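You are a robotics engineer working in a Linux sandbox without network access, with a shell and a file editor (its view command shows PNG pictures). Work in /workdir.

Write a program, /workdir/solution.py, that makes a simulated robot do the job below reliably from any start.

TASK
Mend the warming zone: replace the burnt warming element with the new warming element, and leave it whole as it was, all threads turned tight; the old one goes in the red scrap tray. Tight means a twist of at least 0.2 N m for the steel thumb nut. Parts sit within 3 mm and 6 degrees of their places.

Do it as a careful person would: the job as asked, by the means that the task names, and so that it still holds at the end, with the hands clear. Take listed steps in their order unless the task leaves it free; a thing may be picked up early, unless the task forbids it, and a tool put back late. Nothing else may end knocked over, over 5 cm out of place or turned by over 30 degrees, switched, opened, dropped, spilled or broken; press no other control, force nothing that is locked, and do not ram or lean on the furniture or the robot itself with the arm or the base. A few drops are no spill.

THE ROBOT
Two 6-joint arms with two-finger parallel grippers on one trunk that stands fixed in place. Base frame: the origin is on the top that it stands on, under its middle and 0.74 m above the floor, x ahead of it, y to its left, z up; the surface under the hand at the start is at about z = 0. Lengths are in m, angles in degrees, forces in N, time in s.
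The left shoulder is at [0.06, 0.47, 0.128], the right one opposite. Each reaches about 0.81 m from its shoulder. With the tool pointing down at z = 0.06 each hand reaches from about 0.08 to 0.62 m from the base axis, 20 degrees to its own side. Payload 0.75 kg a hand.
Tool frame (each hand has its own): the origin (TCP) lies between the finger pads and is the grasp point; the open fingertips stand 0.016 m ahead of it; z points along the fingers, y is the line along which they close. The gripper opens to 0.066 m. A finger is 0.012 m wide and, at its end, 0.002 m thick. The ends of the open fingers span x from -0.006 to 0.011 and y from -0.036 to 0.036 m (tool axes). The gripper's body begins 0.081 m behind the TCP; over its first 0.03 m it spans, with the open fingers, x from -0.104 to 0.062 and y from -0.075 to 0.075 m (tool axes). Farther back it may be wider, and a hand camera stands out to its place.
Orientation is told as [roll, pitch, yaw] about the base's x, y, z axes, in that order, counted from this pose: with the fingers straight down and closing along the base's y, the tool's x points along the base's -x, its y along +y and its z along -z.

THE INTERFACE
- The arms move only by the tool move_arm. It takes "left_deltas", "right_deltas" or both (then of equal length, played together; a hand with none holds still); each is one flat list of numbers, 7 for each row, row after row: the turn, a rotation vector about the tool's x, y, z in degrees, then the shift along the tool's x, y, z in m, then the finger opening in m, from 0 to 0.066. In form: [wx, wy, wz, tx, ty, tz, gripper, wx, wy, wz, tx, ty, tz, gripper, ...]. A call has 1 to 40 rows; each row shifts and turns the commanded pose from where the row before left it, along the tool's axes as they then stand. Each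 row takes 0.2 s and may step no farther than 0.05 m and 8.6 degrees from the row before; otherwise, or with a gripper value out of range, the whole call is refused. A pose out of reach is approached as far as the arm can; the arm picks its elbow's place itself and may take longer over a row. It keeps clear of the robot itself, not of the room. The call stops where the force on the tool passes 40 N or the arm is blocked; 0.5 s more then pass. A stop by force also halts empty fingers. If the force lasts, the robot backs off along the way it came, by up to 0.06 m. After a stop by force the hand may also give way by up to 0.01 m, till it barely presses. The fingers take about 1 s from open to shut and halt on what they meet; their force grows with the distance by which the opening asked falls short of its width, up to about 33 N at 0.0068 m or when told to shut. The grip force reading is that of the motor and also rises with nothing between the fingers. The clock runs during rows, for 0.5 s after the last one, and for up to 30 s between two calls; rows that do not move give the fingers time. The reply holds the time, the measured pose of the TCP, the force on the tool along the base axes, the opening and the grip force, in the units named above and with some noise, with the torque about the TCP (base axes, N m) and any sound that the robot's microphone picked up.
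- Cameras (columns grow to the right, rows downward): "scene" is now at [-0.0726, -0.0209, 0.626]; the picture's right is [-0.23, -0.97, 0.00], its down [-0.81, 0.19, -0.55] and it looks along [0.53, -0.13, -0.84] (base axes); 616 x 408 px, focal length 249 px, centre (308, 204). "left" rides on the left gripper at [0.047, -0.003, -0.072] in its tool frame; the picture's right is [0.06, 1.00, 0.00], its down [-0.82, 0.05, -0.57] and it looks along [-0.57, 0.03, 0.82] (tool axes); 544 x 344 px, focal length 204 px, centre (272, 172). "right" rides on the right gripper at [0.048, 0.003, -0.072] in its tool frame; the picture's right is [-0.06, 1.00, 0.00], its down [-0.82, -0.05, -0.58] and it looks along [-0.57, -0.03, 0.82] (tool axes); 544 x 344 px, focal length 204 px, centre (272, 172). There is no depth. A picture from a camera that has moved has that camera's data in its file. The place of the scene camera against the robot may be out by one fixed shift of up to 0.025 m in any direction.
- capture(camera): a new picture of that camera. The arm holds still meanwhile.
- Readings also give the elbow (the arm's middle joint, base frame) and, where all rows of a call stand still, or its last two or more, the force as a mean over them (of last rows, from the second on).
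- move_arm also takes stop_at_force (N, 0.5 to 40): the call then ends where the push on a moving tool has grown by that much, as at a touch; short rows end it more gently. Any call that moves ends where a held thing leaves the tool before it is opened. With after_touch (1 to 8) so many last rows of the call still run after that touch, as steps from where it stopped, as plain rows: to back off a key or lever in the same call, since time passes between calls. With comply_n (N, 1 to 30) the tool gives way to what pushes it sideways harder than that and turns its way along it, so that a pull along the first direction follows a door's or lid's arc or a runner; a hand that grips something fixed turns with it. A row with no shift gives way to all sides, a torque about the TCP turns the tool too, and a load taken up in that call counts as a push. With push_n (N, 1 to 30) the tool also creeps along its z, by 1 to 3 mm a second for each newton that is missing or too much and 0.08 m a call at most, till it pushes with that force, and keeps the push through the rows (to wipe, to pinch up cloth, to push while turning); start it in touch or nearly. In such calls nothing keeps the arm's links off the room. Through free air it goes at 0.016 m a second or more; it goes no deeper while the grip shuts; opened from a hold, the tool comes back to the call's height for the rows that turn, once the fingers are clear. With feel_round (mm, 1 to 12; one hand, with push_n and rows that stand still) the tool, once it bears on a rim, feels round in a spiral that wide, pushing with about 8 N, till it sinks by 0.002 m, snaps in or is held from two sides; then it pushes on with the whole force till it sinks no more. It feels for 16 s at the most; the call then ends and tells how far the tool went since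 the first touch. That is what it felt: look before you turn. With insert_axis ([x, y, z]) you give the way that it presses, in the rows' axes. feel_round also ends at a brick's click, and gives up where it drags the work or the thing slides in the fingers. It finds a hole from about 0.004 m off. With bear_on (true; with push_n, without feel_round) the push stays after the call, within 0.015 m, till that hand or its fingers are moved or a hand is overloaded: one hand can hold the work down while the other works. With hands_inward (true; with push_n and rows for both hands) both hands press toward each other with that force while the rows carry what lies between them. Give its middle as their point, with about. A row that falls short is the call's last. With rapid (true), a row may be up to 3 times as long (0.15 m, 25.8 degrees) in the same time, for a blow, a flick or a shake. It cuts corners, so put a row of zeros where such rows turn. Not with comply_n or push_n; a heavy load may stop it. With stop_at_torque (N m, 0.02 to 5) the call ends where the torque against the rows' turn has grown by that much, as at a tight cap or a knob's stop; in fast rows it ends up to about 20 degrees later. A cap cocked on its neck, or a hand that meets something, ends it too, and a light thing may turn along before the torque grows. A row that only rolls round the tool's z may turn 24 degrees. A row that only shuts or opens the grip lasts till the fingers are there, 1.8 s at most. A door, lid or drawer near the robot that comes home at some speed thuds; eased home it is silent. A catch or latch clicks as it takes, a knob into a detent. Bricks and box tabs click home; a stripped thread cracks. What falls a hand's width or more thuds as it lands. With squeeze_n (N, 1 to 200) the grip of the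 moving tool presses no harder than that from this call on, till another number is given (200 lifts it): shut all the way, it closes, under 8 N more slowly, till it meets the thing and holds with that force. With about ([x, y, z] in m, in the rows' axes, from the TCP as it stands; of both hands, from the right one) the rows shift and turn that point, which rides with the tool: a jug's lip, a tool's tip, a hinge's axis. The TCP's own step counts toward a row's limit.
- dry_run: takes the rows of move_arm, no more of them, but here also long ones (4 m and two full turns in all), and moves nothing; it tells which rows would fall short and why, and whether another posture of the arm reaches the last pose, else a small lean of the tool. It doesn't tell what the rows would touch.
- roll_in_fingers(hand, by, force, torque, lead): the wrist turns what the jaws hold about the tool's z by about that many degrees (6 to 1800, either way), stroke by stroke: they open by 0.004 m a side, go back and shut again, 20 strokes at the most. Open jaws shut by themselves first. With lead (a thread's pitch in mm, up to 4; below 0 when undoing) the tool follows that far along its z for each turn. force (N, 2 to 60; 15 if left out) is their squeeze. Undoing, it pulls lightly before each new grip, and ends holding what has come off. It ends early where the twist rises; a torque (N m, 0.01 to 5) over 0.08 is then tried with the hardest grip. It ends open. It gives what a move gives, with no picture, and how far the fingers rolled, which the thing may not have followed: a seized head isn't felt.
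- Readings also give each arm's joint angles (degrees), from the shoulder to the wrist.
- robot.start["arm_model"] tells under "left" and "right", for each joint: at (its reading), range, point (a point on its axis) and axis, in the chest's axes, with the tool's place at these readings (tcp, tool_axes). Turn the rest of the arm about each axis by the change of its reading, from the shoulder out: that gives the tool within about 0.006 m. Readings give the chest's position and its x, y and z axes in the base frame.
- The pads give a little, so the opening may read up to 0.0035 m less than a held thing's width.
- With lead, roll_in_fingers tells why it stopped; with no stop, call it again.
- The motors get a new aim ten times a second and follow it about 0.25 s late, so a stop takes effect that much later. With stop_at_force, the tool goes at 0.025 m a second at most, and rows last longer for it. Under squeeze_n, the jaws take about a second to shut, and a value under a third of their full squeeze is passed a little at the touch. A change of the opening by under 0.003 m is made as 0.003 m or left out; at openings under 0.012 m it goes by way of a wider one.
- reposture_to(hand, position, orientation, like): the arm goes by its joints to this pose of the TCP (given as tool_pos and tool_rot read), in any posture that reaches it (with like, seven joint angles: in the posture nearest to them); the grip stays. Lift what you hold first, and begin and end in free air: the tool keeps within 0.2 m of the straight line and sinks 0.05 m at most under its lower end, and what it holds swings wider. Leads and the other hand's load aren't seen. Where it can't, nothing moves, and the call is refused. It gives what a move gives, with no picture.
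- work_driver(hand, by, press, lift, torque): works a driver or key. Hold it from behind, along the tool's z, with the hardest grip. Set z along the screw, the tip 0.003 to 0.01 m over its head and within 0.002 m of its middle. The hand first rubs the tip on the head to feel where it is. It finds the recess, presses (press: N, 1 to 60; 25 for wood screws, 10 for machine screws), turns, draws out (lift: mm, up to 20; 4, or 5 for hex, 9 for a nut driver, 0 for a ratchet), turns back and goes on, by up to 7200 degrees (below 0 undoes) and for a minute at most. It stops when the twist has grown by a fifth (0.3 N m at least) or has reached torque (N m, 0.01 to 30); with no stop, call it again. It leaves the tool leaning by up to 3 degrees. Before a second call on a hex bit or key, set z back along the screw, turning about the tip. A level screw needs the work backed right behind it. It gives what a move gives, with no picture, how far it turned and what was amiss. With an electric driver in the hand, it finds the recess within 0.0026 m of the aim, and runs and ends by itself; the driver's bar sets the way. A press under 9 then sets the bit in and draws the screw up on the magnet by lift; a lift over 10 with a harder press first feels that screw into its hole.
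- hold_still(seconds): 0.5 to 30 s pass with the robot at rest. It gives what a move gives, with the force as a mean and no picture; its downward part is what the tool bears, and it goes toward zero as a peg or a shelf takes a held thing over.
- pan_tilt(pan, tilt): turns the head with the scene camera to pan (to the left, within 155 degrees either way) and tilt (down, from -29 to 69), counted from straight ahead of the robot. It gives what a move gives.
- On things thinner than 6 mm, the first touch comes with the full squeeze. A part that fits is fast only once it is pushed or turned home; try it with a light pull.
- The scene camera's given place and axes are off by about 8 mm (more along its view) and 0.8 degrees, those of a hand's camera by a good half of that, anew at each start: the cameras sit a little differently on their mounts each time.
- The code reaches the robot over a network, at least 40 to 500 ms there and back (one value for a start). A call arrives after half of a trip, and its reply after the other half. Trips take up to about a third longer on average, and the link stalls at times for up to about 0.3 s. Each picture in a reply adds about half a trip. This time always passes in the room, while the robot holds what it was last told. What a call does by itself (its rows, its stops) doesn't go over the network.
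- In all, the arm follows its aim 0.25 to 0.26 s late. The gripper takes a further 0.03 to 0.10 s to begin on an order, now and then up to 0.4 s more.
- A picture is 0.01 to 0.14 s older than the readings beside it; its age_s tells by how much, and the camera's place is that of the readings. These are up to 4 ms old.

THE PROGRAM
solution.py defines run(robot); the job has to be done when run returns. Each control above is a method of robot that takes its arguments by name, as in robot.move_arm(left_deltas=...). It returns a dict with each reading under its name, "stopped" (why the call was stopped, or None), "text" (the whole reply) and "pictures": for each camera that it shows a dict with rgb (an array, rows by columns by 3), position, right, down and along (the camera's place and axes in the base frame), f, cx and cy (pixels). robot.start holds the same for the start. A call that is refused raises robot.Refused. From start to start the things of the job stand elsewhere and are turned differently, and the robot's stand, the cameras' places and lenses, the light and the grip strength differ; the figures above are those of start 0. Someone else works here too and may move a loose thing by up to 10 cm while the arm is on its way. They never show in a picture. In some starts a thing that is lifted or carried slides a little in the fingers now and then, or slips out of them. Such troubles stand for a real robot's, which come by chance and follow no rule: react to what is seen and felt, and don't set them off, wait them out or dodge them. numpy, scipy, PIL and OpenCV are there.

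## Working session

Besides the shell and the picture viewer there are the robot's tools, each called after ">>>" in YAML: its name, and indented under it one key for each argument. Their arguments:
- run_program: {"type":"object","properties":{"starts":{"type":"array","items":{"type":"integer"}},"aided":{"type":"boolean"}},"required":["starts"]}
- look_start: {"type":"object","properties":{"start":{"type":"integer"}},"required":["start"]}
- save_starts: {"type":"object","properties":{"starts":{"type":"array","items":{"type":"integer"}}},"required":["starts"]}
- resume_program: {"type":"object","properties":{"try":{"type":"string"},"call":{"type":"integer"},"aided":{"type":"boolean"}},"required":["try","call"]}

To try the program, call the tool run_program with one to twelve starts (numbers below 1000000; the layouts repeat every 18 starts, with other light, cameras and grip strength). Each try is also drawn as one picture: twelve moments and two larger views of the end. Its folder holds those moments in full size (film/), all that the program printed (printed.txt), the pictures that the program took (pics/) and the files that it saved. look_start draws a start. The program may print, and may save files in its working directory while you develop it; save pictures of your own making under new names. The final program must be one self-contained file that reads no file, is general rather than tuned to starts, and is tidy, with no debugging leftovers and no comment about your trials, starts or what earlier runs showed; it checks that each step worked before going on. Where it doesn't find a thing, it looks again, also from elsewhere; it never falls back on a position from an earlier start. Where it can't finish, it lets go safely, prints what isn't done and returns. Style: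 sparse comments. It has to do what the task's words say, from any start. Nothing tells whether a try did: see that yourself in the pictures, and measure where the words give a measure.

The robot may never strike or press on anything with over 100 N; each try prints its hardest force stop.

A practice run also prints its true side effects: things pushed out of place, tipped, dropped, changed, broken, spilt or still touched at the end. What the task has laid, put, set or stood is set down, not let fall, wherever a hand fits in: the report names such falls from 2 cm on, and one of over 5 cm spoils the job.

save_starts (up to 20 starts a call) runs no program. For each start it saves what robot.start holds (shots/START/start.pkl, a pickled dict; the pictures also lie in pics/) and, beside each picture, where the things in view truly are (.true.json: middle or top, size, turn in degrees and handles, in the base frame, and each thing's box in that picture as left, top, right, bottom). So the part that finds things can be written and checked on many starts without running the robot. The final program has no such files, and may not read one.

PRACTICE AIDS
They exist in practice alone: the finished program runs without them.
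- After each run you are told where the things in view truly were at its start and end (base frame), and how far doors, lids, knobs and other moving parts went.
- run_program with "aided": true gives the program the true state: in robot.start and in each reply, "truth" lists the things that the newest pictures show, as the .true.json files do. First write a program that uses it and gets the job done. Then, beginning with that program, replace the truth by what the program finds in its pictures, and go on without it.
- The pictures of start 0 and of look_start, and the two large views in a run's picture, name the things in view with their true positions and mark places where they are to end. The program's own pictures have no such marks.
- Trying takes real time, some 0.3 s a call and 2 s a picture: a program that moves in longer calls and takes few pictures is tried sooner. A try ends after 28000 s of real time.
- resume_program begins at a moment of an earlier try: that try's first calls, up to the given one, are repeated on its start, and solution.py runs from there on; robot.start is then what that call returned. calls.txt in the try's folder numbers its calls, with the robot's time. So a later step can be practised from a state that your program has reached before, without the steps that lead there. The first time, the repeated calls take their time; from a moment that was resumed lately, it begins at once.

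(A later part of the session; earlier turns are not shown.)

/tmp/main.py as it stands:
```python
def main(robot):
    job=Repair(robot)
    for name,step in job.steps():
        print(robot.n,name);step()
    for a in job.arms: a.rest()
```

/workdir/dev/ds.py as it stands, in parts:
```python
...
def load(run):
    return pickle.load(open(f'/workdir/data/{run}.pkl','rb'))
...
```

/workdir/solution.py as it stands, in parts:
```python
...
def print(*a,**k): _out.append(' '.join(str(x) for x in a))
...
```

```bash
cd /workdir && cat src/60_steps.py; cat dev/thaw.sh dev/drops.py dev/main.py
```

```text
# ---------------------------------------------------------------- the repair

class Repair(Bench):
    """The steps of the job. Each returns True once it has seen or felt that it is done, and is repeated till then.

    The nuts are only backed off, so that the clamps lift over their cheeks and swing aside on their studs.
    """

    SLACKEN, SWING, STROKE = 5.6, 90.0, 315.0
    TIGHT, FIRM, WRIST_FRICTION = 0.2, 0.37, 0.045

    def __init__(self, robot):
        super().__init__(robot)
        self.backed = {arm: 0.0 for arm in self.arms}
        self.plugged = True
        self.troubles = Trouble, robot.Refused
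        self.fitter = self.scrapper = None

    def survey(self):
        for arm in self.arms:
            arm.calibrate(self.robot.start["pictures"][arm.side])
        self.find_board()
        self.anchor(self.left)
        self.use(None)
        self.find_walls(self.overview())
        self.burnt.pose, self.limiter.pose = self.board @ ELEMENT_SEAT, self.board @ LIMITER_SEAT
        for arm in self.arms:
            self.clamps[arm].pose, self.nuts[arm].pose = (self.stud(arm) @ at(z=z) for z in (CLAMP_Z, NUT_Z))
        return True

    def take_stock(self):
        self.use(None)
        for part, arm in ((self.new, self.left), (self.tray, self.right)):
            if not self.seek_from_head(part):
                self.find(arm, part)
        self.fitter, self.scrapper = self.nearest(self.new.pose), self.nearest(self.tray.pose)
        return True

    def offset(self, part, seat):
        """Millimetres sideways and upward, and degrees of tilt and of turn, that a part is off its seat."""
        miss = inv(seat) @ part.pose
        return np.linalg.norm(miss[:2, 3]) / MM, miss[2, 3] / MM, tilt_of(miss), abs(yaw_of(miss))

    # ---- nuts and clamps

    def come_to_stud(self, arm):
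        self.use(arm)
        if len(arm.drift.seen) < 2:
            self.anchor(arm)
        above = arm.within_reach(self.stud(arm) @ hand([0, 0, 0.115], 0))
        if np.linalg.norm(gap(above, arm.pose)[:2]) > 0.04:
            arm.rise()
        arm.move(above, grip=0.04)
        return self.look(arm)

    def grip_nut(self, arm, ahead):
        """Grip the nut with the wrist placed so that it can turn by that many degrees."""
        self.nuts[arm].pose = self.stud(arm) @ at(z=NUT_Z + np.clip(self.backed[arm], 0, 6))
        low = arm.pose[2, 3] < self.nuts[arm].pose[2, 3] + 0.03
        arm.roll(-ahead / 2 - np.degrees(arm.q[5]) * np.sign(arm.chain.axes[5, 2]))
        goal = hand(apply(self.nuts[arm].pose, [0, 0, 0.02]), heading(arm.pose))
        if not low:
            arm.settle(raised(goal, 0.02), 1.5, 1)
            self.look(arm)
        if arm.settle(goal, 0.9, 5, speed=0.03) > 3:
            raise Trouble(f"the fingers don't get round the {arm.side} nut")
        arm.jaws(0.0)
        if abs(arm.width - 0.0243) > 0.0025:
            raise Trouble(f"the fingers missed the {arm.side} nut")
        arm.relax()

    def spin(self, arm, height):
        """Run the nut up or down its stud, to so many millimetres above where it was."""
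        while abs(height - self.backed[arm]) > 0.04:
            by = np.clip((height - self.backed[arm]) / PITCH * 360, -self.STROKE, self.STROKE)
            self.grip_nut(arm, by)
            went = arm.roll(by)
            arm.jaws(0.036)
            self.backed[arm] += went / 360 * PITCH
            if went / by < 0.5:
                raise Trouble(f"the {arm.side} nut doesn't turn")

    def find_clamp(self, arm, view):
        """The clamp's angle outward from its place, and its height above it."""
        clamp, stud = self.clamps[arm], self.stud(arm)
        guesses = [at(z=CLAMP_Z)] + [at(z=CLAMP_Z + CHEEK, yaw=a * arm.sign) for a in range(-16, 130, 8)]
        fit = max((Fit([view], CLAMP, stud @ guess, spread(0.5, [0.7, 0.7, 5]), self.things(clamp), (4, 3, 2))
                   for guess in guesses), key=lambda fit: fit.support / (fit.seen + 15))
        if fit.share < 0.35:
            raise Trouble(f"the {clamp.name} isn't to be seen")
        clamp.pose = fit.pose
        return yaw_of(inv(stud) @ clamp.pose) * arm.sign, clamp.pose[2, 3] / MM - CLAMP_Z

    def swing(self, arm, angle):
        """Take the clamp by its free end and turn it about the stud, just above the cheeks."""
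        clamp, stud = self.clamps[arm], self.stud(arm)
        grasp = hand([0.029, 0, 0.0185], 0)

        def held(a, lift):
            return stud @ at(z=CLAMP_Z + lift, yaw=a * arm.sign) @ grasp

        arm.rise(0.105)
        arm.move(held(yaw_of(inv(stud) @ clamp.pose) * arm.sign, 42), grip=0.044)
        now, lift = self.find_clamp(arm, self.look(arm))
        if abs(now - angle) < (20 if angle else 4.5) and (angle or lift < 2):
            return True
        arm.settle(held(now, lift + 18), 1.5, 1, speed=0.06)
        arm.settle(held(now, lift), 0.8, 3, upright=0.8, speed=0.03)
        arm.jaws(0.0)
        if abs(arm.width - 0.021) > 0.002:
            raise Trouble(f"the fingers missed the {clamp.name}")
        grasp = inv(stud @ at(z=CLAMP_Z + lift, yaw=now * arm.sign)) @ arm.pose
        for _ in range(4):
            if lift < CHEEK + 0.5:
                lift += arm.feel(CHEEK + 1.2 - lift)
        first = now + np.clip(angle - now, -10, 10)
        arm.move(held(first, CHEEK + 1.2), spin=15)
        if abs(arm.moment[2]) < 0.3:
            arm.move(*(held(a, CHEEK + 0.8) for a in np.linspace(first, angle, 13)[1:]))
        now = yaw_of(inv(stud) @ arm.pose @ inv(grasp)) * arm.sign
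        if not angle and now < 12:
            arm.settle(held(0, CHEEK), 0.7, 2)
            arm.feel(-CHEEK - 4)
        clamp.pose = stud @ at(z=CLAMP_Z + CHEEK * (now > 12), yaw=now * arm.sign)
        self.release(arm)
        return False

    def unclamp(self, arm):
        self.come_to_stud(arm)
        for more in (0, 0.3, 0.7):
            self.spin(arm, max(self.SLACKEN + more, self.backed[arm]))
            if any(self.swing(arm, self.SWING) for _ in range(3)):
                return True
        raise Trouble(f"the {arm.side} clamp doesn't swing aside")

    def clamp(self, arm):
        self.come_to_stud(arm)
        return any(self.swing(arm, 0) for _ in range(2))

    def wind(self, arm):
        """Turn the nut in small steps till it is firm or the fingers slip; returns the twist that it took."""
        self.grip_nut(arm, -self.STROKE)
        twists, turned, stiff = [0.0, 0.0], 0.0, 0.0
        while turned < self.STROKE - 12 and stiff < 66 and min(twists[-2:]) < self.FIRM:
            step = 12 if max(twists) < 0.1 else 3 if twists[-1] < self.FIRM else 1
            arm.roll(-step)
            turned, stiff = turned + step, stiff + step * (step < 12)
            twists.append(arm.moment[2] - self.WRIST_FRICTION)
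        arm.relax()
        arm.jaws(0.036)
        return sorted(twists)[-2]

    def tighten(self, arm):
        self.come_to_stud(arm)
        self.spin(arm, min(self.backed[arm], 0.2))
        twists = []
        while len(twists) < 3 and max(twists, default=0) < 0.9 * self.FIRM:
            twists.append(self.wind(arm))
        arm.rise(0.105)
        if max(twists) < self.TIGHT + 0.02:
            raise Trouble(f"the {arm.side} nut took only {max(twists):.2f} N m")
        print(f"The {arm.side} nut is tight at {max(twists):.2f} N m.")
        return True

    # ---- the limiter

    def limiter_seated(self):
        aside, above, tilt, turn = self.offset(self.limiter, self.board @ LIMITER_SEAT)
        return aside < 3 and above < 4 and tilt < 8 and turn < 6

    def unplug_limiter(self):
        limiter, seat = self.limiter, self.board @ LIMITER_SEAT
        arm = self.nearest(seat)
        if not arm.load:
            self.find(arm, limiter)
            footprint = apply(limiter.pose, LIMITER.underside) * [1, 1, 0] + 0.005 * UP
            if clearance(self.obstacles(limiter), footprint).min() > 0:
                return True
            self.take(arm, limiter)
        if self.limiter_seated():
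            start = arm.pose[2, 3]
            arm.feel(PIN + 2)
            for _ in range(8):
                if arm.pose[2, 3] - start < 0.004 and arm.force[2] > -32:
                    arm.press(4 * UP)
            self.look(arm)
            if self.offset(limiter, seat)[1] < 2.5:
                self.release(arm)
                raise Trouble("the limiter doesn't come out")
        self.plugged = False
        self.put_aside(arm)
        return False

    def enter_socket(self, arm, seat):
        for _ in range(4):
            self.bring(arm, seat @ at(z=PIN + 3), 0.45, 3, -PIN * MM * UP)
            arm.feel(-self.offset(self.limiter, seat)[1] - 2, step=2)
            self.look(arm)
            if self.offset(self.limiter, seat)[1] > PIN - 2.5:
                arm.send([arm.command] * 4, push_n=10, feel_round=4, insert_axis=(-arm.pose[2, :3]).round(4).tolist())
                arm.command = arm.reading
                self.look(arm)
            aside, above, _, _ = self.offset(self.limiter, seat)
            if above < PIN - 2.5 and aside < 2.5:
                return
            arm.feel(6)
        self.put_aside(arm)
        raise Trouble("the limiter's pins don't find their socket")

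    def plug_limiter(self):
        limiter, seat = self.limiter, self.board @ LIMITER_SEAT
        arm = self.nearest(seat)
        if not arm.load:
            self.find(arm, limiter)
            if self.plugged and self.limiter_seated():
                return True
            self.take(arm, limiter, seat)
        if arm.width < 0.03 or self.grasp_room(arm, limiter, seat, inv(arm.hold)) < 0:
            self.put_aside(arm)
            return False
        if not self.limiter_seated():
            self.carry(arm, lambda: seat)
            self.enter_socket(arm, seat)
        for _ in range(12):
            snapped = "snap" in arm.text
            arm.press(-3.5 * UP)
            if snapped or np.linalg.norm(arm.force) > 32:
                break
        self.look(arm)
        self.plugged = self.offset(limiter, seat)[1] < 2
        self.release(arm)
        return False

    # ---- the elements

    def in_tray(self):
        aside, above, tilt, _ = self.offset(self.burnt, level(self.tray.pose))
        return aside < 48 and above < 12 and tilt < 7

    def tray_spot(self, arm):
        """A pose in the tray with the terminal toward a corner and room for the fingers."""
        away = frame(-0.007 * unit(inv(arm.hold)[:3, 3] * [1, 1, 0]))
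        choices = [level(self.tray.pose, 0.004) @ at(yaw=a) @ away for a in (45, 135, 225, 315)]
        choices = [T for T in choices if arm.reaches(T @ inv(arm.hold))] or choices
        return min(choices, key=lambda T: abs(wrap(yaw_of(T) - yaw_of(self.burnt.pose))))

    def scrap_burnt(self):
        arm = self.scrapper
        if not arm.load:
            self.take_stock()
            self.find(arm, self.burnt)
            if self.in_tray():
                return True
            self.take(arm, self.burnt)
        self.set_down(arm, self.carry(arm, partial(self.tray_spot, arm)))
        return False

    def element_seated(self):
        aside, above, tilt, turn = self.offset(self.new, self.board @ ELEMENT_SEAT)
        return aside < 2.6 and turn < 5 and above + 65 * np.radians(tilt) < 4.5

    def fit_new(self):
        arm, seat = self.fitter, self.board @ ELEMENT_SEAT
        if not arm.load:
            self.find(arm, self.new)
            if self.element_seated():
                return True
            self.take(arm, self.new, seat)
        self.carry(arm, lambda: seat)
        for x, y in ((0, 0), (0, 0), (1, 0), (-0.5, 0.9), (-0.5, -0.9)):
            self.bring(arm, seat @ at(x, y, 12), 0.5, 3, np.array([-0.03, 0, 0]))
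            arm.feel(-18)
            self.look(arm)
            if self.element_seated():
                break
            arm.feel(6)
        else:
            self.put_aside(arm)
            raise Trouble("the new element doesn't go into its seat")
        self.release(arm)
        return False

    # ---- the whole

    def inspect(self):
        self.find(self.fitter, self.new)
        self.find(self.nearest(self.board @ LIMITER_SEAT), self.limiter)
        self.use(None)
        if not self.element_seated() or not self.limiter_seated():
            raise Trouble("the new element or the limiter looks out of place")
        return True

    def steps(self):
        yield "finding the warming zone", self.survey
        for arm in self.arms:
            yield f"freeing the {arm.side} clamp", partial(self.unclamp, arm)
        yield "finding the new element and the tray", self.take_stock
        yield "taking out the limiter", self.unplug_limiter
        yield "scrapping the burnt element", self.scrap_burnt
        yield "fitting the new element", self.fit_new
        yield "plugging in the limiter", self.plug_limiter
        for arm in self.arms:
            yield f"putting back the {arm.side} clamp", partial(self.clamp, arm)
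            yield f"tightening the {arm.side} nut", partial(self.tighten, arm)
        yield "the last inspection", self.inspect

    def attempt(self, step):
        self.setbacks = 0
        for _ in range(20):
            try:
                if step():
                    return True
            except self.troubles as trouble:
                print(f"Trouble: {trouble}.")
                self.setbacks += 1
                if self.setbacks > 9:
                    break
                self.recover(unload=self.setbacks % 2 == 0)
        return False

    def recover(self, unload):
        """Get the hands free of the work; a load is kept, or put down to be taken anew."""
        for arm in self.arms:
            if unload and arm.holding:
                with suppress(*self.troubles):
                    self.put_aside(arm)
            if unload and arm.holding:
                with suppress(*self.troubles):
                    arm.feel(-arm.pose[2, 3] / MM, step=4)
            if (unload or not arm.holding) and (arm.load or arm.pose[2, 3] < 0.115):
                with suppress(*self.troubles):
                    self.release(arm)
                    arm.rise()

    def leave(self):
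        self.recover(unload=True)
        for arm in self.arms:
            with suppress(*self.troubles):
                arm.rest()


def run(robot):
    repair = Repair(robot)
    steps = list(repair.steps())
    while steps and repair.attempt(steps[0][1]):
        steps.pop(0)
    repair.leave()
    print("Not done: " + "; ".join(name for name, _ in steps) + "." if steps else "The warming zone is mended.")
#!/bin/bash
# thaw.sh RUN CALL [upto step] : dev build that starts from a frozen state
cd /workdir; X="dev/thaw.py $X" dev/build.sh; echo "_STATE='/workdir/data/state_$1_$2.st';_UPTO=${3:-8}" >> solution.py
# practice only: opens the fingers at random points of a carry, to exercise the recovery
_DROPS={'unplug_limiter':1,'scrap_burnt':1,'fit_new':1,'plug_limiter':2};_cur={}
_att2=Repair.attempt
def _attempt2(s,step):
    n=getattr(step,'func',step).__name__
    if n in('clamp','tighten','inspect'): return True
    _cur.setdefault('rng',np.random.default_rng(int(s.robot.start['pictures']['scene']['rgb'].sum())));_cur['left']=_DROPS.get(n,0)
    return _att2(s,step)
Repair.attempt=_attempt2
_carry=Bench.carry
def _carry2(s,arm,where):
    rng=_cur['rng']
    if not _cur['left'] or arm.load is s.limiter and abs(arm.hold[1,1])<.7: return _carry(s,arm,where)
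    _cur['left']-=1
    poses=s.route(arm,where());i=1 if rng.random()<.25 else rng.integers(1,len(poses)+1)
    arm.move(poses[0]@inv(arm.hold),speed=.05);s.look(arm)
    if i>1: arm.move(*(T@inv(arm.hold) for T in poses[1:i]),speed=.11)
    r=0
    if arm.load is s.limiter and rng.random()<.5:
        r=rng.choice([-1,1])*rng.uniform(15,32)
        with suppress(Trouble): arm.move(raised(poses[i-1],.004)@rolled(r)@inv(arm.hold))
    _p(s,'DROP',arm.load.name,i,'of',len(poses),'roll %.0f'%r)
    arm.jaws(arm.width+.012);arm.send([raised(arm.command,.02)]*2);arm.jaws(0.0);s.check_hold(arm)
    return _carry(s,arm,where)
Bench.carry=_carry2
_att=Repair.attempt
def _attempt(s,step):
    f=getattr(step,'func',step);print(s.robot.n,'STEP',f.__name__,[a.side for a in getattr(step,'args',[])],'t',s.robot.log[-1][2].get('t') if s.robot.log[-1][0]!='note' else '');return _att(s,step)
Repair.attempt=_attempt
_wrap(Repair,'offset',lambda s,r,p,seat:_p(s,'offset',p.name,np.round(r,1)))
_wrap(Repair,'wind',lambda s,r,a:_p(s,'wind %.2f'%r))
_wrap(Arm,'press',lambda s,r,f:_p(s,'press',s.force,'z %.1f'%(s.pose[2,3]*1e3)))
_wrap(Arm,'feel',lambda s,r,d,**k:_p(s,'feel %.1f -> %.1f'%(d,r),s.force))
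import builtins as _b
_out=[]
def print(*a,**k): _out.append(' '.join(str(x) for x in a))
_run=run
def run(robot):
    try: _run(robot)
    finally:
        open('trace.txt','w').write('\n'.join(_out)+'\n')
        _b.print('\n'.join([l[:110] for l in _out if not l.startswith(' ') and 'STEP' not in l][-7:]))
```

```bash
cd /workdir && cat src/[1-6]*.py > solution.py && python3 -c "import solution" && mkdir -p snap/022 && cp src/*.py snap/022/
```

```text
(no output)
```

>>> run_program:
  starts: [21,22,23,24,25,26]

```text
start 21: the program ran to its end; ended at 1110 s after 610 calls; force stops 0; side effects: none; picture: runs/022_start21/film.png
truly, at the start (base frame, m): new warming element middle [0.218, 0.306, 0.015], turned 19.0 degrees; hold-down clamp middle [0.333, 0.146, 0.049], turned -90.0 degrees; hold-down clamp middle [0.333, -0.016, 0.049], turned 90.0 degrees; heat limiter middle [0.349, 0.065, 0.041], turned -90.0 degrees; steel thumb nut middle [0.333, 0.16, 0.062], turned -90.0 degrees; steel thumb nut middle [0.333, -0.03, 0.062], turned -90.0 degrees; burnt warming element middle [0.325, 0.065, 0.029], turned -90.0 degrees; red scrap tray top [0.339, -0.246, 0.004], turned -59.0 degrees; red scrap tray middle [0.339, -0.246, 0.015], turned -59.0 degrees; warming zone leaflet middle [0.64, 0.004, 0.133], turned -100.0 degrees
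truly, at the end (base frame, m): new warming element middle [0.326, 0.065, 0.029], turned -90.0 degrees; hold-down clamp middle [0.333, 0.147, 0.049], turned -89.0 degrees; hold-down clamp middle [0.333, -0.016, 0.049], turned 90.0 degrees; heat limiter middle [0.349, 0.064, 0.041], turned -90.0 degrees; steel thumb nut middle [0.333, 0.16, 0.062], turned -86.0 degrees; steel thumb nut middle [0.333, -0.03, 0.062], turned -87.0 degrees; burnt warming element middle [0.34, -0.244, 0.019], turned -105.0 degrees; red scrap tray top [0.339, -0.246, 0.004], turned -59.0 degrees; red scrap tray middle [0.339, -0.246, 0.015], turned -59.0 degrees; white burner switch middle [0.382, -0.51, 0.026], turned -84.0 degrees; white burner switch middle [0.287, -0.511, 0.026], turned -97.0 degrees; red pilot light middle [0.463, -0.563, 0.018], turned 90.0 degrees; brown burner switch middle [0.382, -0.595, 0.026], turned -93.0 degrees; brown burner switch middle [0.287, -0.595, 0.026], turned -86.0 degrees; lamp holder middle [0.463, -0.585, 0.01], turned -90.0 degrees; orange pilot light middle [0.463, -0.607, 0.018], turned 90.0 degrees
The left nut is tight at 0.38 N m.
The right nut is tight at 0.43 N m.
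The warming zone is mended.

start 22: the program ran to its end; ended at 1091 s after 667 calls; force stops 0; side effects: none; picture: runs/022_start22/film.png
truly, at the start (base frame, m): new warming element middle [0.232, 0.228, 0.015], turned 148.0 degrees; hold-down clamp middle [0.333, 0.046, 0.049], turned -90.0 degrees; hold-down clamp middle [0.333, -0.116, 0.049], turned 90.0 degrees; heat limiter middle [0.349, -0.035, 0.041], turned -90.0 degrees; steel thumb nut middle [0.333, 0.06, 0.062], turned -90.0 degrees; steel thumb nut middle [0.333, -0.13, 0.062], turned -90.0 degrees; burnt warming element middle [0.325, -0.035, 0.029], turned -90.0 degrees; red scrap tray top [0.291, -0.332, 0.004], turned -125.0 degrees; red scrap tray middle [0.291, -0.332, 0.015], turned -125.0 degrees; warming zone leaflet middle [0.576, -0.036, 0.133], turned -90.0 degrees
truly, at the end (base frame, m): new warming element middle [0.326, -0.035, 0.029], turned -90.0 degrees; hold-down clamp middle [0.333, 0.047, 0.049], turned -90.0 degrees; hold-down clamp middle [0.333, -0.117, 0.049], turned 90.0 degrees; heat limiter middle [0.349, -0.035, 0.041], turned -90.0 degrees; steel thumb nut middle [0.333, 0.06, 0.062], turned -100.0 degrees; steel thumb nut middle [0.333, -0.13, 0.062], turned -86.0 degrees; burnt warming element middle [0.293, -0.337, 0.019], turned -80.0 degrees; red scrap tray top [0.291, -0.332, 0.004], turned -125.0 degrees; red scrap tray middle [0.291, -0.332, 0.015], turned -125.0 degrees; white burner switch middle [0.382, -0.61, 0.026], turned -84.0 degrees; white burner switch middle [0.287, -0.611, 0.026], turned -97.0 degrees; red pilot light middle [0.463, -0.663, 0.018], turned 90.0 degrees; warming zone leaflet middle [0.576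, -0.036, 0.133], turned -90.0 degrees; brown burner switch middle [0.382, -0.695, 0.026], turned -93.0 degrees; brown burner switch middle [0.287, -0.695, 0.026], turned -86.0 degrees; lamp holder middle [0.463, -0.685, 0.01], turned -90.0 degrees
The left nut is tight at 0.42 N m.
The right nut is tight at 0.38 N m.
The warming zone is mended.

start 23: the program ran to its end; ended at 1171 s after 710 calls; force stops 0; side effects: none; picture: runs/022_start23/film.png
truly, at the start (base frame, m): new warming element middle [0.274, 0.292, 0.015], turned 4.0 degrees; hold-down clamp middle [0.283, 0.046, 0.049], turned -90.0 degrees; hold-down clamp middle [0.283, -0.116, 0.049], turned 90.0 degrees; heat limiter middle [0.299, -0.035, 0.041], turned -90.0 degrees; steel thumb nut middle [0.283, 0.06, 0.062], turned -90.0 degrees; steel thumb nut middle [0.283, -0.13, 0.062], turned -90.0 degrees; burnt warming element middle [0.275, -0.035, 0.029], turned -90.0 degrees; red scrap tray top [0.225, -0.297, 0.004], turned -83.0 degrees; white burner switch middle [0.332, -0.61, 0.026], turned -84.0 degrees; red pilot light middle [0.413, -0.663, 0.018], turned 90.0 degrees; white burner switch middle [0.237, -0.611, 0.026], turned -97.0 degrees; lamp holder middle [0.413, -0.685, 0.01], turned -90.0 degrees; warming zone leaflet middle [0.501, -0.135, 0.133], turned -91.0 degrees; orange pilot light middle [0.413, -0.707, 0.018], turned 90.0 degrees; brown burner switch middle [0.332, -0.695, 0.026], turned -93.0 degrees; red scrap tray middle [0.225, -0.297, 0.015], turned -83.0 degrees
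truly, at the end (base frame, m): new warming element middle [0.274, -0.035, 0.029], turned -90.0 degrees; hold-down clamp middle [0.283, 0.047, 0.049], turned -91.0 degrees; hold-down clamp middle [0.283, -0.117, 0.049], turned 90.0 degrees; heat limiter middle [0.299, -0.035, 0.041], turned -90.0 degrees; steel thumb nut middle [0.283, 0.06, 0.062], turned -88.0 degrees; steel thumb nut middle [0.283, -0.13, 0.062], turned -86.0 degrees; burnt warming element middle [0.222, -0.306, 0.019], turned -128.0 degrees; red scrap tray top [0.225, -0.297, 0.004], turned -83.0 degrees; red scrap tray middle [0.225, -0.297, 0.015], turned -83.0 degrees; warming zone leaflet middle [0.501, -0.135, 0.133], turned -91.0 degrees; white burner switch middle [0.332, -0.61, 0.026], turned -84.0 degrees; white burner switch middle [0.237, -0.611, 0.026], turned -97.0 degrees; brown burner switch middle [0.332, -0.695, 0.026], turned -93.0 degrees; lamp holder middle [0.413, -0.685, 0.01], turned -90.0 degrees; brown burner switch middle [0.237, -0.695, 0.026], turned -86.0 degrees
The left nut is tight at 0.41 N m.
The right nut is tight at 0.39 N m.
The warming zone is mended.

start 24: the program ran to its end; ended at 884 s after 639 calls; force stops 0; side effects: none; picture: runs/022_start24/film.png
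truly, at the start (base frame, m): new warming element middle [0.37, 0.212, 0.015], turned -114.0 degrees; hold-down clamp middle [0.333, 0.046, 0.049], turned -90.0 degrees; hold-down clamp middle [0.333, -0.116, 0.049], turned 90.0 degrees; heat limiter middle [0.349, -0.035, 0.041], turned -90.0 degrees; steel thumb nut middle [0.333, 0.06, 0.062], turned -90.0 degrees; steel thumb nut middle [0.333, -0.13, 0.062], turned -90.0 degrees; burnt warming element middle [0.325, -0.035, 0.029], turned -90.0 degrees; red scrap tray top [0.304, -0.379, 0.004], turned -82.0 degrees; red scrap tray middle [0.304, -0.379, 0.015], turned -82.0 degrees; warming zone leaflet middle [0.601, -0.159, 0.133], turned -98.0 degrees
truly, at the end (base frame, m): new warming element middle [0.325, -0.036, 0.029], turned -90.0 degrees; hold-down clamp middle [0.333, 0.046, 0.049], turned -90.0 degrees; hold-down clamp middle [0.333, -0.117, 0.049], turned 91.0 degrees; heat limiter middle [0.349, -0.035, 0.041], turned -90.0 degrees; steel thumb nut middle [0.333, 0.06, 0.062], turned -100.0 degrees; steel thumb nut middle [0.333, -0.13, 0.062], turned -86.0 degrees; burnt warming element middle [0.299, -0.382, 0.019], turned -128.0 degrees; red scrap tray top [0.304, -0.379, 0.004], turned -82.0 degrees; red scrap tray middle [0.304, -0.379, 0.015], turned -82.0 degrees; white burner switch middle [0.382, -0.61, 0.026], turned -84.0 degrees; white burner switch middle [0.287, -0.611, 0.026], turned -97.0 degrees; warming zone leaflet middle [0.601, -0.159, 0.133], turned -98.0 degrees; brown burner switch middle [0.382, -0.695, 0.026], turned -93.0 degrees; brown burner switch middle [0.287, -0.695, 0.026], turned -86.0 degrees; lamp holder middle [0.463, -0.685, 0.01], turned -90.0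 degrees
Trouble: the new element isn't where it was.
The left nut is tight at 0.40 N m.
The right nut is tight at 0.38 N m.
The warming zone is mended.

start 25: the program ran to its end; ended at 862 s after 617 calls; force stops 0; side effects: none; picture: runs/022_start25/film.png
truly, at the start (base frame, m): new warming element middle [0.228, 0.27, 0.015], turned 85.0 degrees; hold-down clamp middle [0.333, 0.047, 0.049], turned -90.0 degrees; hold-down clamp middle [0.333, -0.116, 0.049], turned 90.0 degrees; heat limiter middle [0.349, -0.035, 0.041], turned -90.0 degrees; steel thumb nut middle [0.333, 0.06, 0.062], turned -90.0 degrees; steel thumb nut middle [0.333, -0.13, 0.062], turned -90.0 degrees; burnt warming element middle [0.325, -0.035, 0.029], turned -90.0 degrees; red scrap tray top [0.359, -0.364, 0.004], turned -127.0 degrees; red scrap tray middle [0.359, -0.364, 0.015], turned -127.0 degrees; warming zone leaflet middle [0.623, 0.053, 0.133], turned -84.0 degrees
truly, at the end (base frame, m): new warming element middle [0.324, -0.034, 0.029], turned -89.0 degrees; hold-down clamp middle [0.333, 0.046, 0.049], turned -90.0 degrees; hold-down clamp middle [0.333, -0.116, 0.049], turned 90.0 degrees; heat limiter middle [0.349, -0.035, 0.041], turned -90.0 degrees; steel thumb nut middle [0.333, 0.06, 0.062], turned -87.0 degrees; steel thumb nut middle [0.333, -0.13, 0.062], turned -90.0 degrees; burnt warming element middle [0.361, -0.367, 0.019], turned -82.0 degrees; red scrap tray top [0.359, -0.364, 0.004], turned -127.0 degrees; red scrap tray middle [0.359, -0.364, 0.015], turned -127.0 degrees; white burner switch middle [0.383, -0.609, 0.026], turned -84.0 degrees; white burner switch middle [0.288, -0.61, 0.026], turned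 -97.0 degrees; brown burner switch middle [0.383, -0.695, 0.026], turned -93.0 degrees; brown burner switch middle [0.288, -0.695, 0.026], turned -86.0 degrees; lamp holder middle [0.463, -0.685, 0.01], turned -90.0 degrees; warming zone leaflet middle [0.623, 0.053, 0.133], turned -84.0 degrees
The left nut is tight at 0.42 N m.
The right nut is tight at 0.36 N m.
The warming zone is mended.

start 26: the program ran to its end; ended at 855 s after 634 calls; force stops 0; side effects: none; picture: runs/022_start26/film.png
truly, at the start (base frame, m): new warming element middle [0.21, 0.275, 0.015], turned 121.0 degrees; hold-down clamp middle [0.283, 0.097, 0.049], turned -90.0 degrees; hold-down clamp middle [0.283, -0.066, 0.049], turned 90.0 degrees; heat limiter middle [0.299, 0.015, 0.041], turned -90.0 degrees; steel thumb nut middle [0.283, 0.11, 0.062], turned -90.0 degrees; steel thumb nut middle [0.283, -0.08, 0.062], turned -90.0 degrees; burnt warming element middle [0.275, 0.015, 0.029], turned -90.0 degrees; red scrap tray top [0.285, -0.285, 0.004], turned -86.0 degrees; warming zone leaflet middle [0.584, -0.05, 0.133], turned -84.0 degrees; red scrap tray middle [0.285, -0.285, 0.015], turned -86.0 degrees
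truly, at the end (base frame, m): new warming element middle [0.275, 0.016, 0.029], turned -90.0 degrees; hold-down clamp middle [0.283, 0.096, 0.049], turned -90.0 degrees; hold-down clamp middle [0.283, -0.066, 0.049], turned 90.0 degrees; heat limiter middle [0.299, 0.015, 0.041], turned -90.0 degrees; steel thumb nut middle [0.283, 0.11, 0.062], turned -86.0 degrees; steel thumb nut middle [0.283, -0.08, 0.062], turned -100.0 degrees; burnt warming element middle [0.281, -0.287, 0.019], turned -131.0 degrees; red scrap tray top [0.286, -0.284, 0.004], turned -86.0 degrees; red scrap tray middle [0.286, -0.284, 0.015], turned -86.0 degrees; white burner switch middle [0.333, -0.559, 0.026], turned -84.0 degrees; white burner switch middle [0.238, -0.56, 0.026], turned -97.0 degrees; red pilot light middle [0.413, -0.613, 0.018], turned 90.0 degrees; lamp holder middle [0.413, -0.635, 0.01], turned -90.0 degrees; brown burner switch middle [0.333, -0.645, 0.026], turned -93.0 degrees; warming zone leaflet middle [0.584, -0.05, 0.133], turned -84.0 degrees; brown burner switch middle [0.238, -0.645, 0.026], turned -86.0 degrees
The left nut is tight at 0.42 N m.
The right nut is tight at 0.40 N m.
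The warming zone is mended.
```

View /workdir/runs/022_start24/film.png

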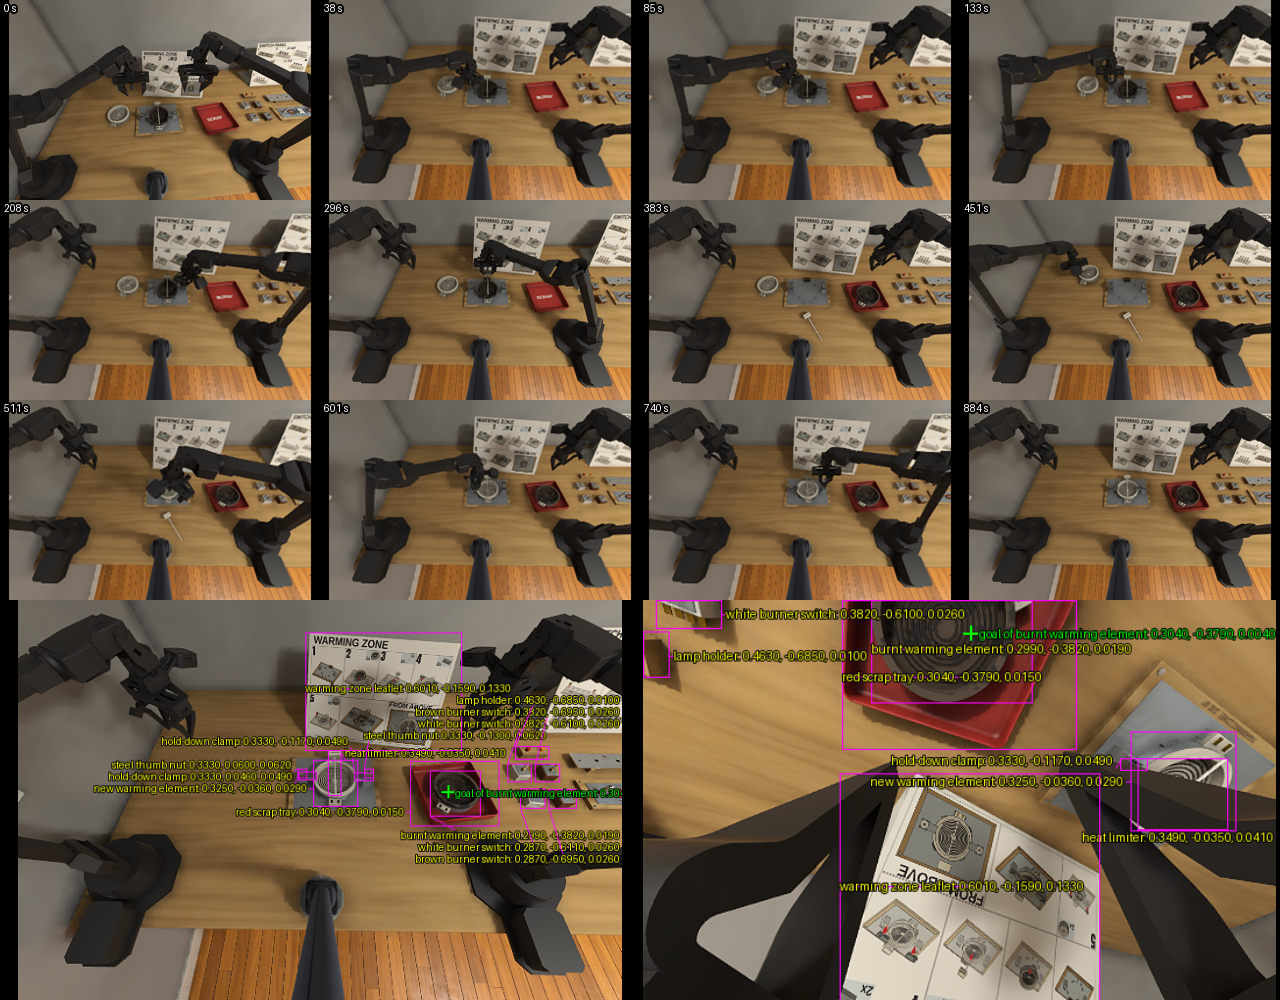

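```bash
cd /workdir; ls runs/022_start24 runs/017_start8; head -30 runs/022_start24/calls.txt; cat dev/dump.py; cat dev/logger.py dev/trace.py; du -sh runs; df -h /workdir
```

```text
runs/017_start8:
calls.txt
film
film.png
log.pkl
pics
printed.txt
solution.py
trace.txt

runs/022_start24:
calls.txt
film
film.png
pics
printed.txt
solution.py
1 2.2 s move_arm
2 2.3 s capture
3 4.4 s move_arm
4 4.5 s capture
5 5.8 s pan_tilt
6 5.9 s capture
7 9.6 s move_arm
8 9.7 s capture
9 10.1 s capture
10 12.4 s move_arm
11 12.5 s capture
12 15.7 s move_arm
13 15.8 s capture
14 18.5 s move_arm
15 18.5 s capture
16 21.4 s move_arm
17 21.4 s capture
18 23.3 s move_arm
19 24.3 s move_arm
20 24.3 s capture
21 26.0 s move_arm
22 27.2 s move_arm
23 28.1 s move_arm
24 31.5 s move_arm
25 33.1 s move_arm
26 36.5 s move_arm
27 37.7 s move_arm
28 38.6 s move_arm
29 42.1 s move_arm
30 43.3 s move_arm
import pickle,sys,numpy as np
np.set_printoptions(suppress=True,precision=1,linewidth=200)
log=[e for e in pickle.load(open(f'/workdir/runs/{sys.argv[1]}/log.pkl','rb')) if e[0]!='note']
for e in log[int(sys.argv[2]):int(sys.argv[3])+1]:
    r=e[2]
    if e[0] in('move_arm','start'):
        for s in ['left','right']:
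          if s+'_deltas' in e[1] or e[0]=='start':
            print(r.get('call'),s[0],len(e[1].get(s+'_deltas',[]))//7,np.array(r[s+'_tool_pos'])*1e3,r[s+'_tool_rot'],'F',r[s+'_force'],'Mz',r[s+'_moment'][2],'w',r[s+'_gripper_width'],*(['q',r[s+'_joint angles'],r[s+'_elbow']] if len(sys.argv)>4 else []),(r['stopped'] or '')[:70],[l for l in r['text'].split('\n') if 'heard' in l] or '')
    else: print(r.get('call'),e[0],e[1])
import pickle as _pk, cv2 as _cv
_RESUME=None
class Logged:
    def __init__(s,robot):
        s._r=robot;s.start=robot.start;s.Refused=robot.Refused;s.n=0;s._old=[]
        if _RESUME:
            old=[e for e in _pk.load(open(f'/workdir/runs/{_RESUME[0]}/log.pkl','rb')) if e[0]!='note'][:_RESUME[1]+1]
            for e in old:
                for v in e[2]['pictures'].values(): v['rgb']=_cv.imdecode(v['rgb'],1)
            s.start=old[0][2];s._old=old[1:]
        s.log=[('start',{},s._pack(s.start))]
    def _pack(s,r):
        r=dict(r);r['pictures']={k:{**v,'rgb':_cv.imencode('.png',v['rgb'])[1]} for k,v in r.get('pictures',{}).items()};return r
    def note(s,tag,data): s.log.append(('note',tag,data))
    def __getattr__(s,name):
        f=getattr(s._r,name)
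        def g(**kw):
            s.n+=1
            if s._old:
                e=s._old.pop(0);assert e[0]==name,('replay differs',s.n,e[0],name);r=e[2]
                if not s._old: print('==== LIVE from',s.n)
            else: r=f(**kw)
            s.log.append((name,kw,{**s._pack(r),'call':s.n}));return r
        return g
    def save(s): _pk.dump(s.log,open('log.pkl','wb'))
main=run
def run(robot):
    r=Logged(robot)
    try: main(r)
    finally: r.save()
np.set_printoptions(suppress=True,precision=2,linewidth=200)
def fm(e): return np.r_[e[:3]*1e3,np.degrees(e[3:])].round(1)
def st(a,tag=''): print('  ',tag,a.side,'p',a.pose[:3,3]*1e3,'F',a.force,'M',a.moment,'w',a.width,a.stopped or '',[l for l in a.text.split('\n') if 'heard' in l])
_OFF={'burnt element':('burnt',(-8,0,15)),'new element':('new warm',(-8,0,15)),'limiter':('limiter',(-68,0,7)),'scrap tray':('tray',(0,0,15)),'left clamp':('clamp',(13.7,0,5)),'right clamp':('clamp',(13.7,0,5)),'left nut':('nut',(0,0,7.6)),'right nut':('nut',(0,0,7.6))}
def terr(job,part):
    e=[e for e in job.robot.log if e[0]=='capture'][-1][2].get('truth')
    if not e or part.pose is None: return ''
    n,o=_OFF[part.name];c=apply(part.pose,np.array(o)*MM);sh=getattr(job,'_shift',None)
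    t=[t for t in e if n in t['name'] and 'centre' in t]
    if not t: return 'T-'
    b=[t for t in job.robot.start['truth'] if 'burnt' in t['name']][0];Bt=frame(np.array(b['centre'])*[1,1,0]+[.008,0,0]);W=Bt@inv(job.board)
    c=apply(W,c);t=min(t,key=lambda t:np.linalg.norm(c-t['centre']))
    return 'err %s yaw %.0f tilt %.0f/%s'%(((c-t['centre'])*1e3).round(1),wrap(yaw_of(W@part.pose)-t['yaw']-(0 if n=='clamp' else 90),90 if n=='tray' else 360),tilt_of(part.pose),t['tilt'])
def _wrap(cls,name,after):
    f=getattr(cls,name)
    def g(self,*a,**k):
        r=f(self,*a,**k);after(self,r,*a,**k);return r
    setattr(cls,name,g)
_last={}
_search=search
def search(*a,**k):
    r=_search(*a,**k);_last['s']=_last.get('s',[])[-2:]+[r];return r
_fits=[]
_wrap(Fit,'__init__',lambda s,r,*a,**k:(_last.update(f=s),_fits.append(s),_fits.__delitem__(slice(0,-200))))
def _p(s,*a): print('  ',s.robot.n,*a)
def _fs(p): 
    f=[f for f in _fits if f.pose is p.pose];return '%.2f+%.2f w%.2f'%(f[-1].share,f[-1].likeness,f[-1].weakest) if f else '-'
_wrap(Bench,'seek',lambda s,r,v,p,x,y:abs(x[1]-x[0]-.24)>1e-6 and _p(s,'seek',len(v),p.name,_fs(p) if r else 'NO %.2f'%max(f.merit for f in _fits[-10:]),terr(s,p)))
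_wrap(Bench,'things_moved',lambda s,r,l:r and _p(s,'MOVED',[(p.name,terr(s,p)) for p in (s.new,s.tray,s.limiter)]))
_wrap(Bench,'choose_grasp',lambda s,r,a,p,t:_p(s,'grasp',a.side,'lean %.0f/%.0f'%(lean_of(r),lean_of(p.pose@r)),s.widths(p,r)[0],'room %.3f'%s.grasp_room(a,p,p.pose,r)))
_wrap(Bench,'track',lambda s,r,v,p,*a:_p(s,'track',p.name,_fs(p),terr(s,p)))
_wrap(Bench,'look',lambda s,r,a:a.load and _p(s,'hold',fm(untwist(a.hold@inv(_last.setdefault(('h',a.load.name),a.hold)))),terr(s,a.load)))
_wrap(Bench,'release',lambda s,r,a:[_last.pop(k) for k in list(_last) if k[0]=='h'])
_wrap(Bench,'route',lambda s,r,a,t:_p(s,'route n',len(r),'z %.3f'%max(T[2,3] for T in r),'to',t[:3,3],round(yaw_of(t))))
_wrap(Repair,'find_clamp',lambda s,r,a,v:_p(s,'clamp %.1f z %.1f'%r,terr(s,s.clamps[a])))
_wrap(Arm,'settle',lambda s,r,g,tol=.7,*a,**k:s.robot.note('settle',(tol,r)))
_wrap(Arm,'trim',lambda s,r,m,w:s.robot.note('trim',np.linalg.norm(w@m)*1e3))
_wrap(Arm,'locate',lambda s,r,*a:s.robot.note('locate',(r,_last['f'].share,_last['f'].support)))
Arm.robot=property(lambda s:s.call.__self__.robot)
_wrap(Bench,'find_walls',lambda s,r,v:_p(s,'walls',['%.3f'%a.chain.elbow_room for a in s.arms],'board',s.board[:2,3]*1e3))
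_wrap(Arm,'read',lambda s,r,rep:s.sign>0 and [_p(s,s.side,l) for l in rep['text'].split('\n') if 'heard' in l or 'leant' in l]+[_p(s,s.side,'STOP',s.stopped)if s.stopped else 0])
2.5G	runs
Filesystem      Size  Used Avail Use% Mounted on
/dev/vda        252G  6.4G   75G   8% /
```

```bash
cd /workdir && ls runs | tr '\n' ' '; diff <(cat src/[1-6]*.py) solution.py && echo same; cat > dev/twists.py <<'EOF'
import pickle,sys,numpy as np
np.set_printoptions(suppress=True,precision=2,linewidth=250)
for run in sys.argv[1:]:
    log=[e for e in pickle.load(open(f'/workdir/runs/{run}/log.pkl','rb')) if e[0]!='note']
    cur=[];side=None
    def flush():
        global cur
        if len(cur)>4: print(run,side,'M',' '.join('%d'%round(100*c[0]) for c in cur),'| yaw',' '.join('%s'%c[1] for c in cur[-12:]))
        cur=[]
    free={'left':[],'right':[]}
    for e in log:
        if e[0]!='move_arm': continue
        s='left' if 'left_deltas' in e[1] else 'right'
        d=np.reshape(e[1][s+'_deltas'],(-1,7))
        if len(d)==1 and 0<d[0,2]<13 and d[0,6]==0:
            side=s;p=np.array(e[2][s+'_tool_pos'])
            t=[t for t in e[2].get('truth',[]) if 'nut' in t['name'] and 'centre' in t]
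            t=min(t,key=lambda t:np.linalg.norm(p-t['centre'])) if t else None
            cur.append((e[2][s+'_moment'][2],round(t['yaw']) if t and np.linalg.norm(p-t['centre'])<.04 else None))
        else:
            flush()
            if len(d)>10 and np.abs(d[:,[0,1,3,4,5]]).max()<1e-6 and d[0,2]>0: free[s].append(e[2][s+'_moment'][2])
    print(run,'free',{k:(np.min(v),np.median(v),np.max(v)) for k,v in free.items()})
EOF
python3 dev/twists.py 016_start1 016_start2 016_start3 016_start4 016_start6 017_start5 017_start8 017_start9 017_start10 017_start11 | sed 's/np.float64//g'
```

```text
002_start0 003_start0 004_start0 005_start0 005_start1 005_start2 006_start0 007_start0 008_start0 009_start0 010_start0 011_start0 012_start0 013_start0 014_start1 014_start2 014_start3 014_start4 014_start5 014_start6 015_start0 016_start1 016_start2 016_start3 016_start4 016_start5 016_start6 017_start10 017_start11 017_start5 017_start7 017_start8 017_start9 018_start12 018_start13 018_start14 018_start15 018_start16 018_start17 019_start13 019_start15 019_start17 019_start18 019_start19 019_start20 020_start18 021_start18 022_start21 022_start22 022_start23 022_start24 022_start25 022_start26 same
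016_start1 left M -2 2 1 3 4 19 26 16 17 26 28 34 39 43 48 41 39 37 33 27 23 17 15 23 35 41 45 39 45 46 | yaw -89 -89 -89 -89 -89 -89 -90 -90 -90 -91 -91 -91
016_start1 right M 2 2 5 2 18 15 23 26 32 35 38 45 45 | yaw -43 -55 -67 -76 -76 -76 -78 -79 -82 -83 -85 -86
016_start1 free {'left': ((-0.01), (0.02), (0.08)), 'right': ((-0.02), (0.01), (0.05))}
016_start2 left M 0 2 6 3 15 15 15 18 26 28 33 40 42 47 46 | yaw -61 -72 -74 -75 -75 -76 -78 -80 -81 -83 -85 -86
016_start2 right M 5 5 4 7 20 27 31 36 42 47 45 | yaw -28 -40 -52 -64 -75 -78 -80 -82 -84 -86 -86
016_start2 free {'left': ((-0.01), (0.03), (0.08)), 'right': ((-0.03), (0.02), (0.07))}
016_start3 left M 5 5 1 7 14 21 22 19 22 29 33 38 42 51 38 42 37 26 27 28 22 17 32 34 42 44 41 38 21 | yaw -89 -89 -89 -89 -89 -89 -90 -90 -90 -91 -91 -91
016_start3 right M 9 1 4 4 21 12 22 27 28 35 37 43 46 44 42 38 33 30 26 28 17 17 25 36 47 50 | yaw -88 -88 -89 -89 -89 -89 -89 -89 -90 -90 -90 -90
016_start3 free {'left': ((-0.04), (0.02), (0.04)), 'right': ((-0.02), (0.02), (0.07))}
016_start4 left M 7 5 4 6 9 22 26 23 12 20 27 30 37 36 45 45 | yaw -76 -88 -90 -90 -90 -90 -91 -93 -95 -97 -99 -99
016_start4 right M 2 1 3 1 4 24 26 33 38 34 48 46 | yaw -29 -42 -53 -66 -78 -89 -92 -94 -97 -99 -100 -100
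016_start4 free {'left': ((-0.03), (0.02), (0.05)), 'right': ((-0.01), (0.02), (0.07))}
016_start6 left M 2 1 5 4 15 24 26 18 15 22 30 35 37 39 42 47 42 42 44 24 23 28 34 36 40 25 45 20 28 | yaw -88 -88 -89 -89 -89 -89 -89 -89 -89 -90 -90 -90
016_start6 right M 9 3 3 4 10 19 29 29 35 39 44 45 42 40 34 31 24 16 18 17 24 27 38 41 34 32 27 19 31 | yaw -102 -102 -102 -102 -102 -102 -102 -103 -103 -103 -103 -103
016_start6 free {'left': ((0.0), (0.02), (0.08)), 'right': ((-0.04), (0.03), (0.07))}
017_start5 left M 7 7 1 4 5 17 22 20 29 33 40 39 43 44 | yaw -54 -66 -77 -86 -88 -90 -92 -94 -96 -98 -99 -100
017_start5 right M 5 5 12 4 11 30 18 18 19 27 34 34 43 38 44 47 | yaw -79 -90 -90 -90 -90 -90 -92 -94 -96 -97 -98 -99
017_start5 free {'left': ((-0.02), (0.03), (0.06)), 'right': ((-0.04), (0.01), (0.08))}
017_start8 left M 6 4 6 5 15 15 17 23 27 27 33 40 43 42 | yaw -49 -61 -73 -74 -74 -75 -76 -78 -80 -82 -84 -85
017_start8 right M 2 4 7 3 15 20 20 26 34 33 38 44 45 | yaw -43 -55 -67 -75 -75 -75 -76 -78 -80 -82 -84 -85
017_start8 free {'left': ((-0.05), (0.02), (0.08)), 'right': ((-0.02), (0.02), (0.09))}
017_start9 left M 2 12 8 5 8 9 20 26 32 39 45 40 43 46 | yaw -41 -53 -65 -77 -88 -91 -94 -96 -99 -99 -101 -101
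017_start9 right M 5 3 8 30 35 40 47 42 | yaw -44 -56 -68 -79 -82 -84 -86 -87
017_start9 free {'left': ((-0.02), (0.02), (0.06)), 'right': ((-0.05), (-0.01), (0.04))}
017_start10 left M 5 6 6 5 12 30 36 38 44 41 45 50 | yaw -20 -32 -44 -56 -68 -79 -81 -82 -84 -85 -87 -87
017_start10 right M 5 5 9 4 6 26 25 22 19 24 25 31 37 39 44 45 | yaw -76 -88 -89 -89 -89 -90 -91 -93 -95 -97 -99 -99
017_start10 free {'left': ((-0.03), (0.03), (0.07)), 'right': ((-0.02), (0.02), (0.04))}
017_start11 left M 4 3 10 5 5 26 29 33 35 33 30 26 15 16 13 34 39 44 41 39 48 47 | yaw -97 -97 -97 -97 -97 -98 -99 -100 -100 -101 -101 -101
017_start11 right M 5 8 6 3 8 5 19 26 31 36 43 44 | yaw -17 -29 -41 -53 -65 -77 -88 -91 -94 -96 -98 -99
017_start11 free {'left': ((-0.02), (0.02), (0.04)), 'right': ((-0.01), (0.01), (0.05))}
```

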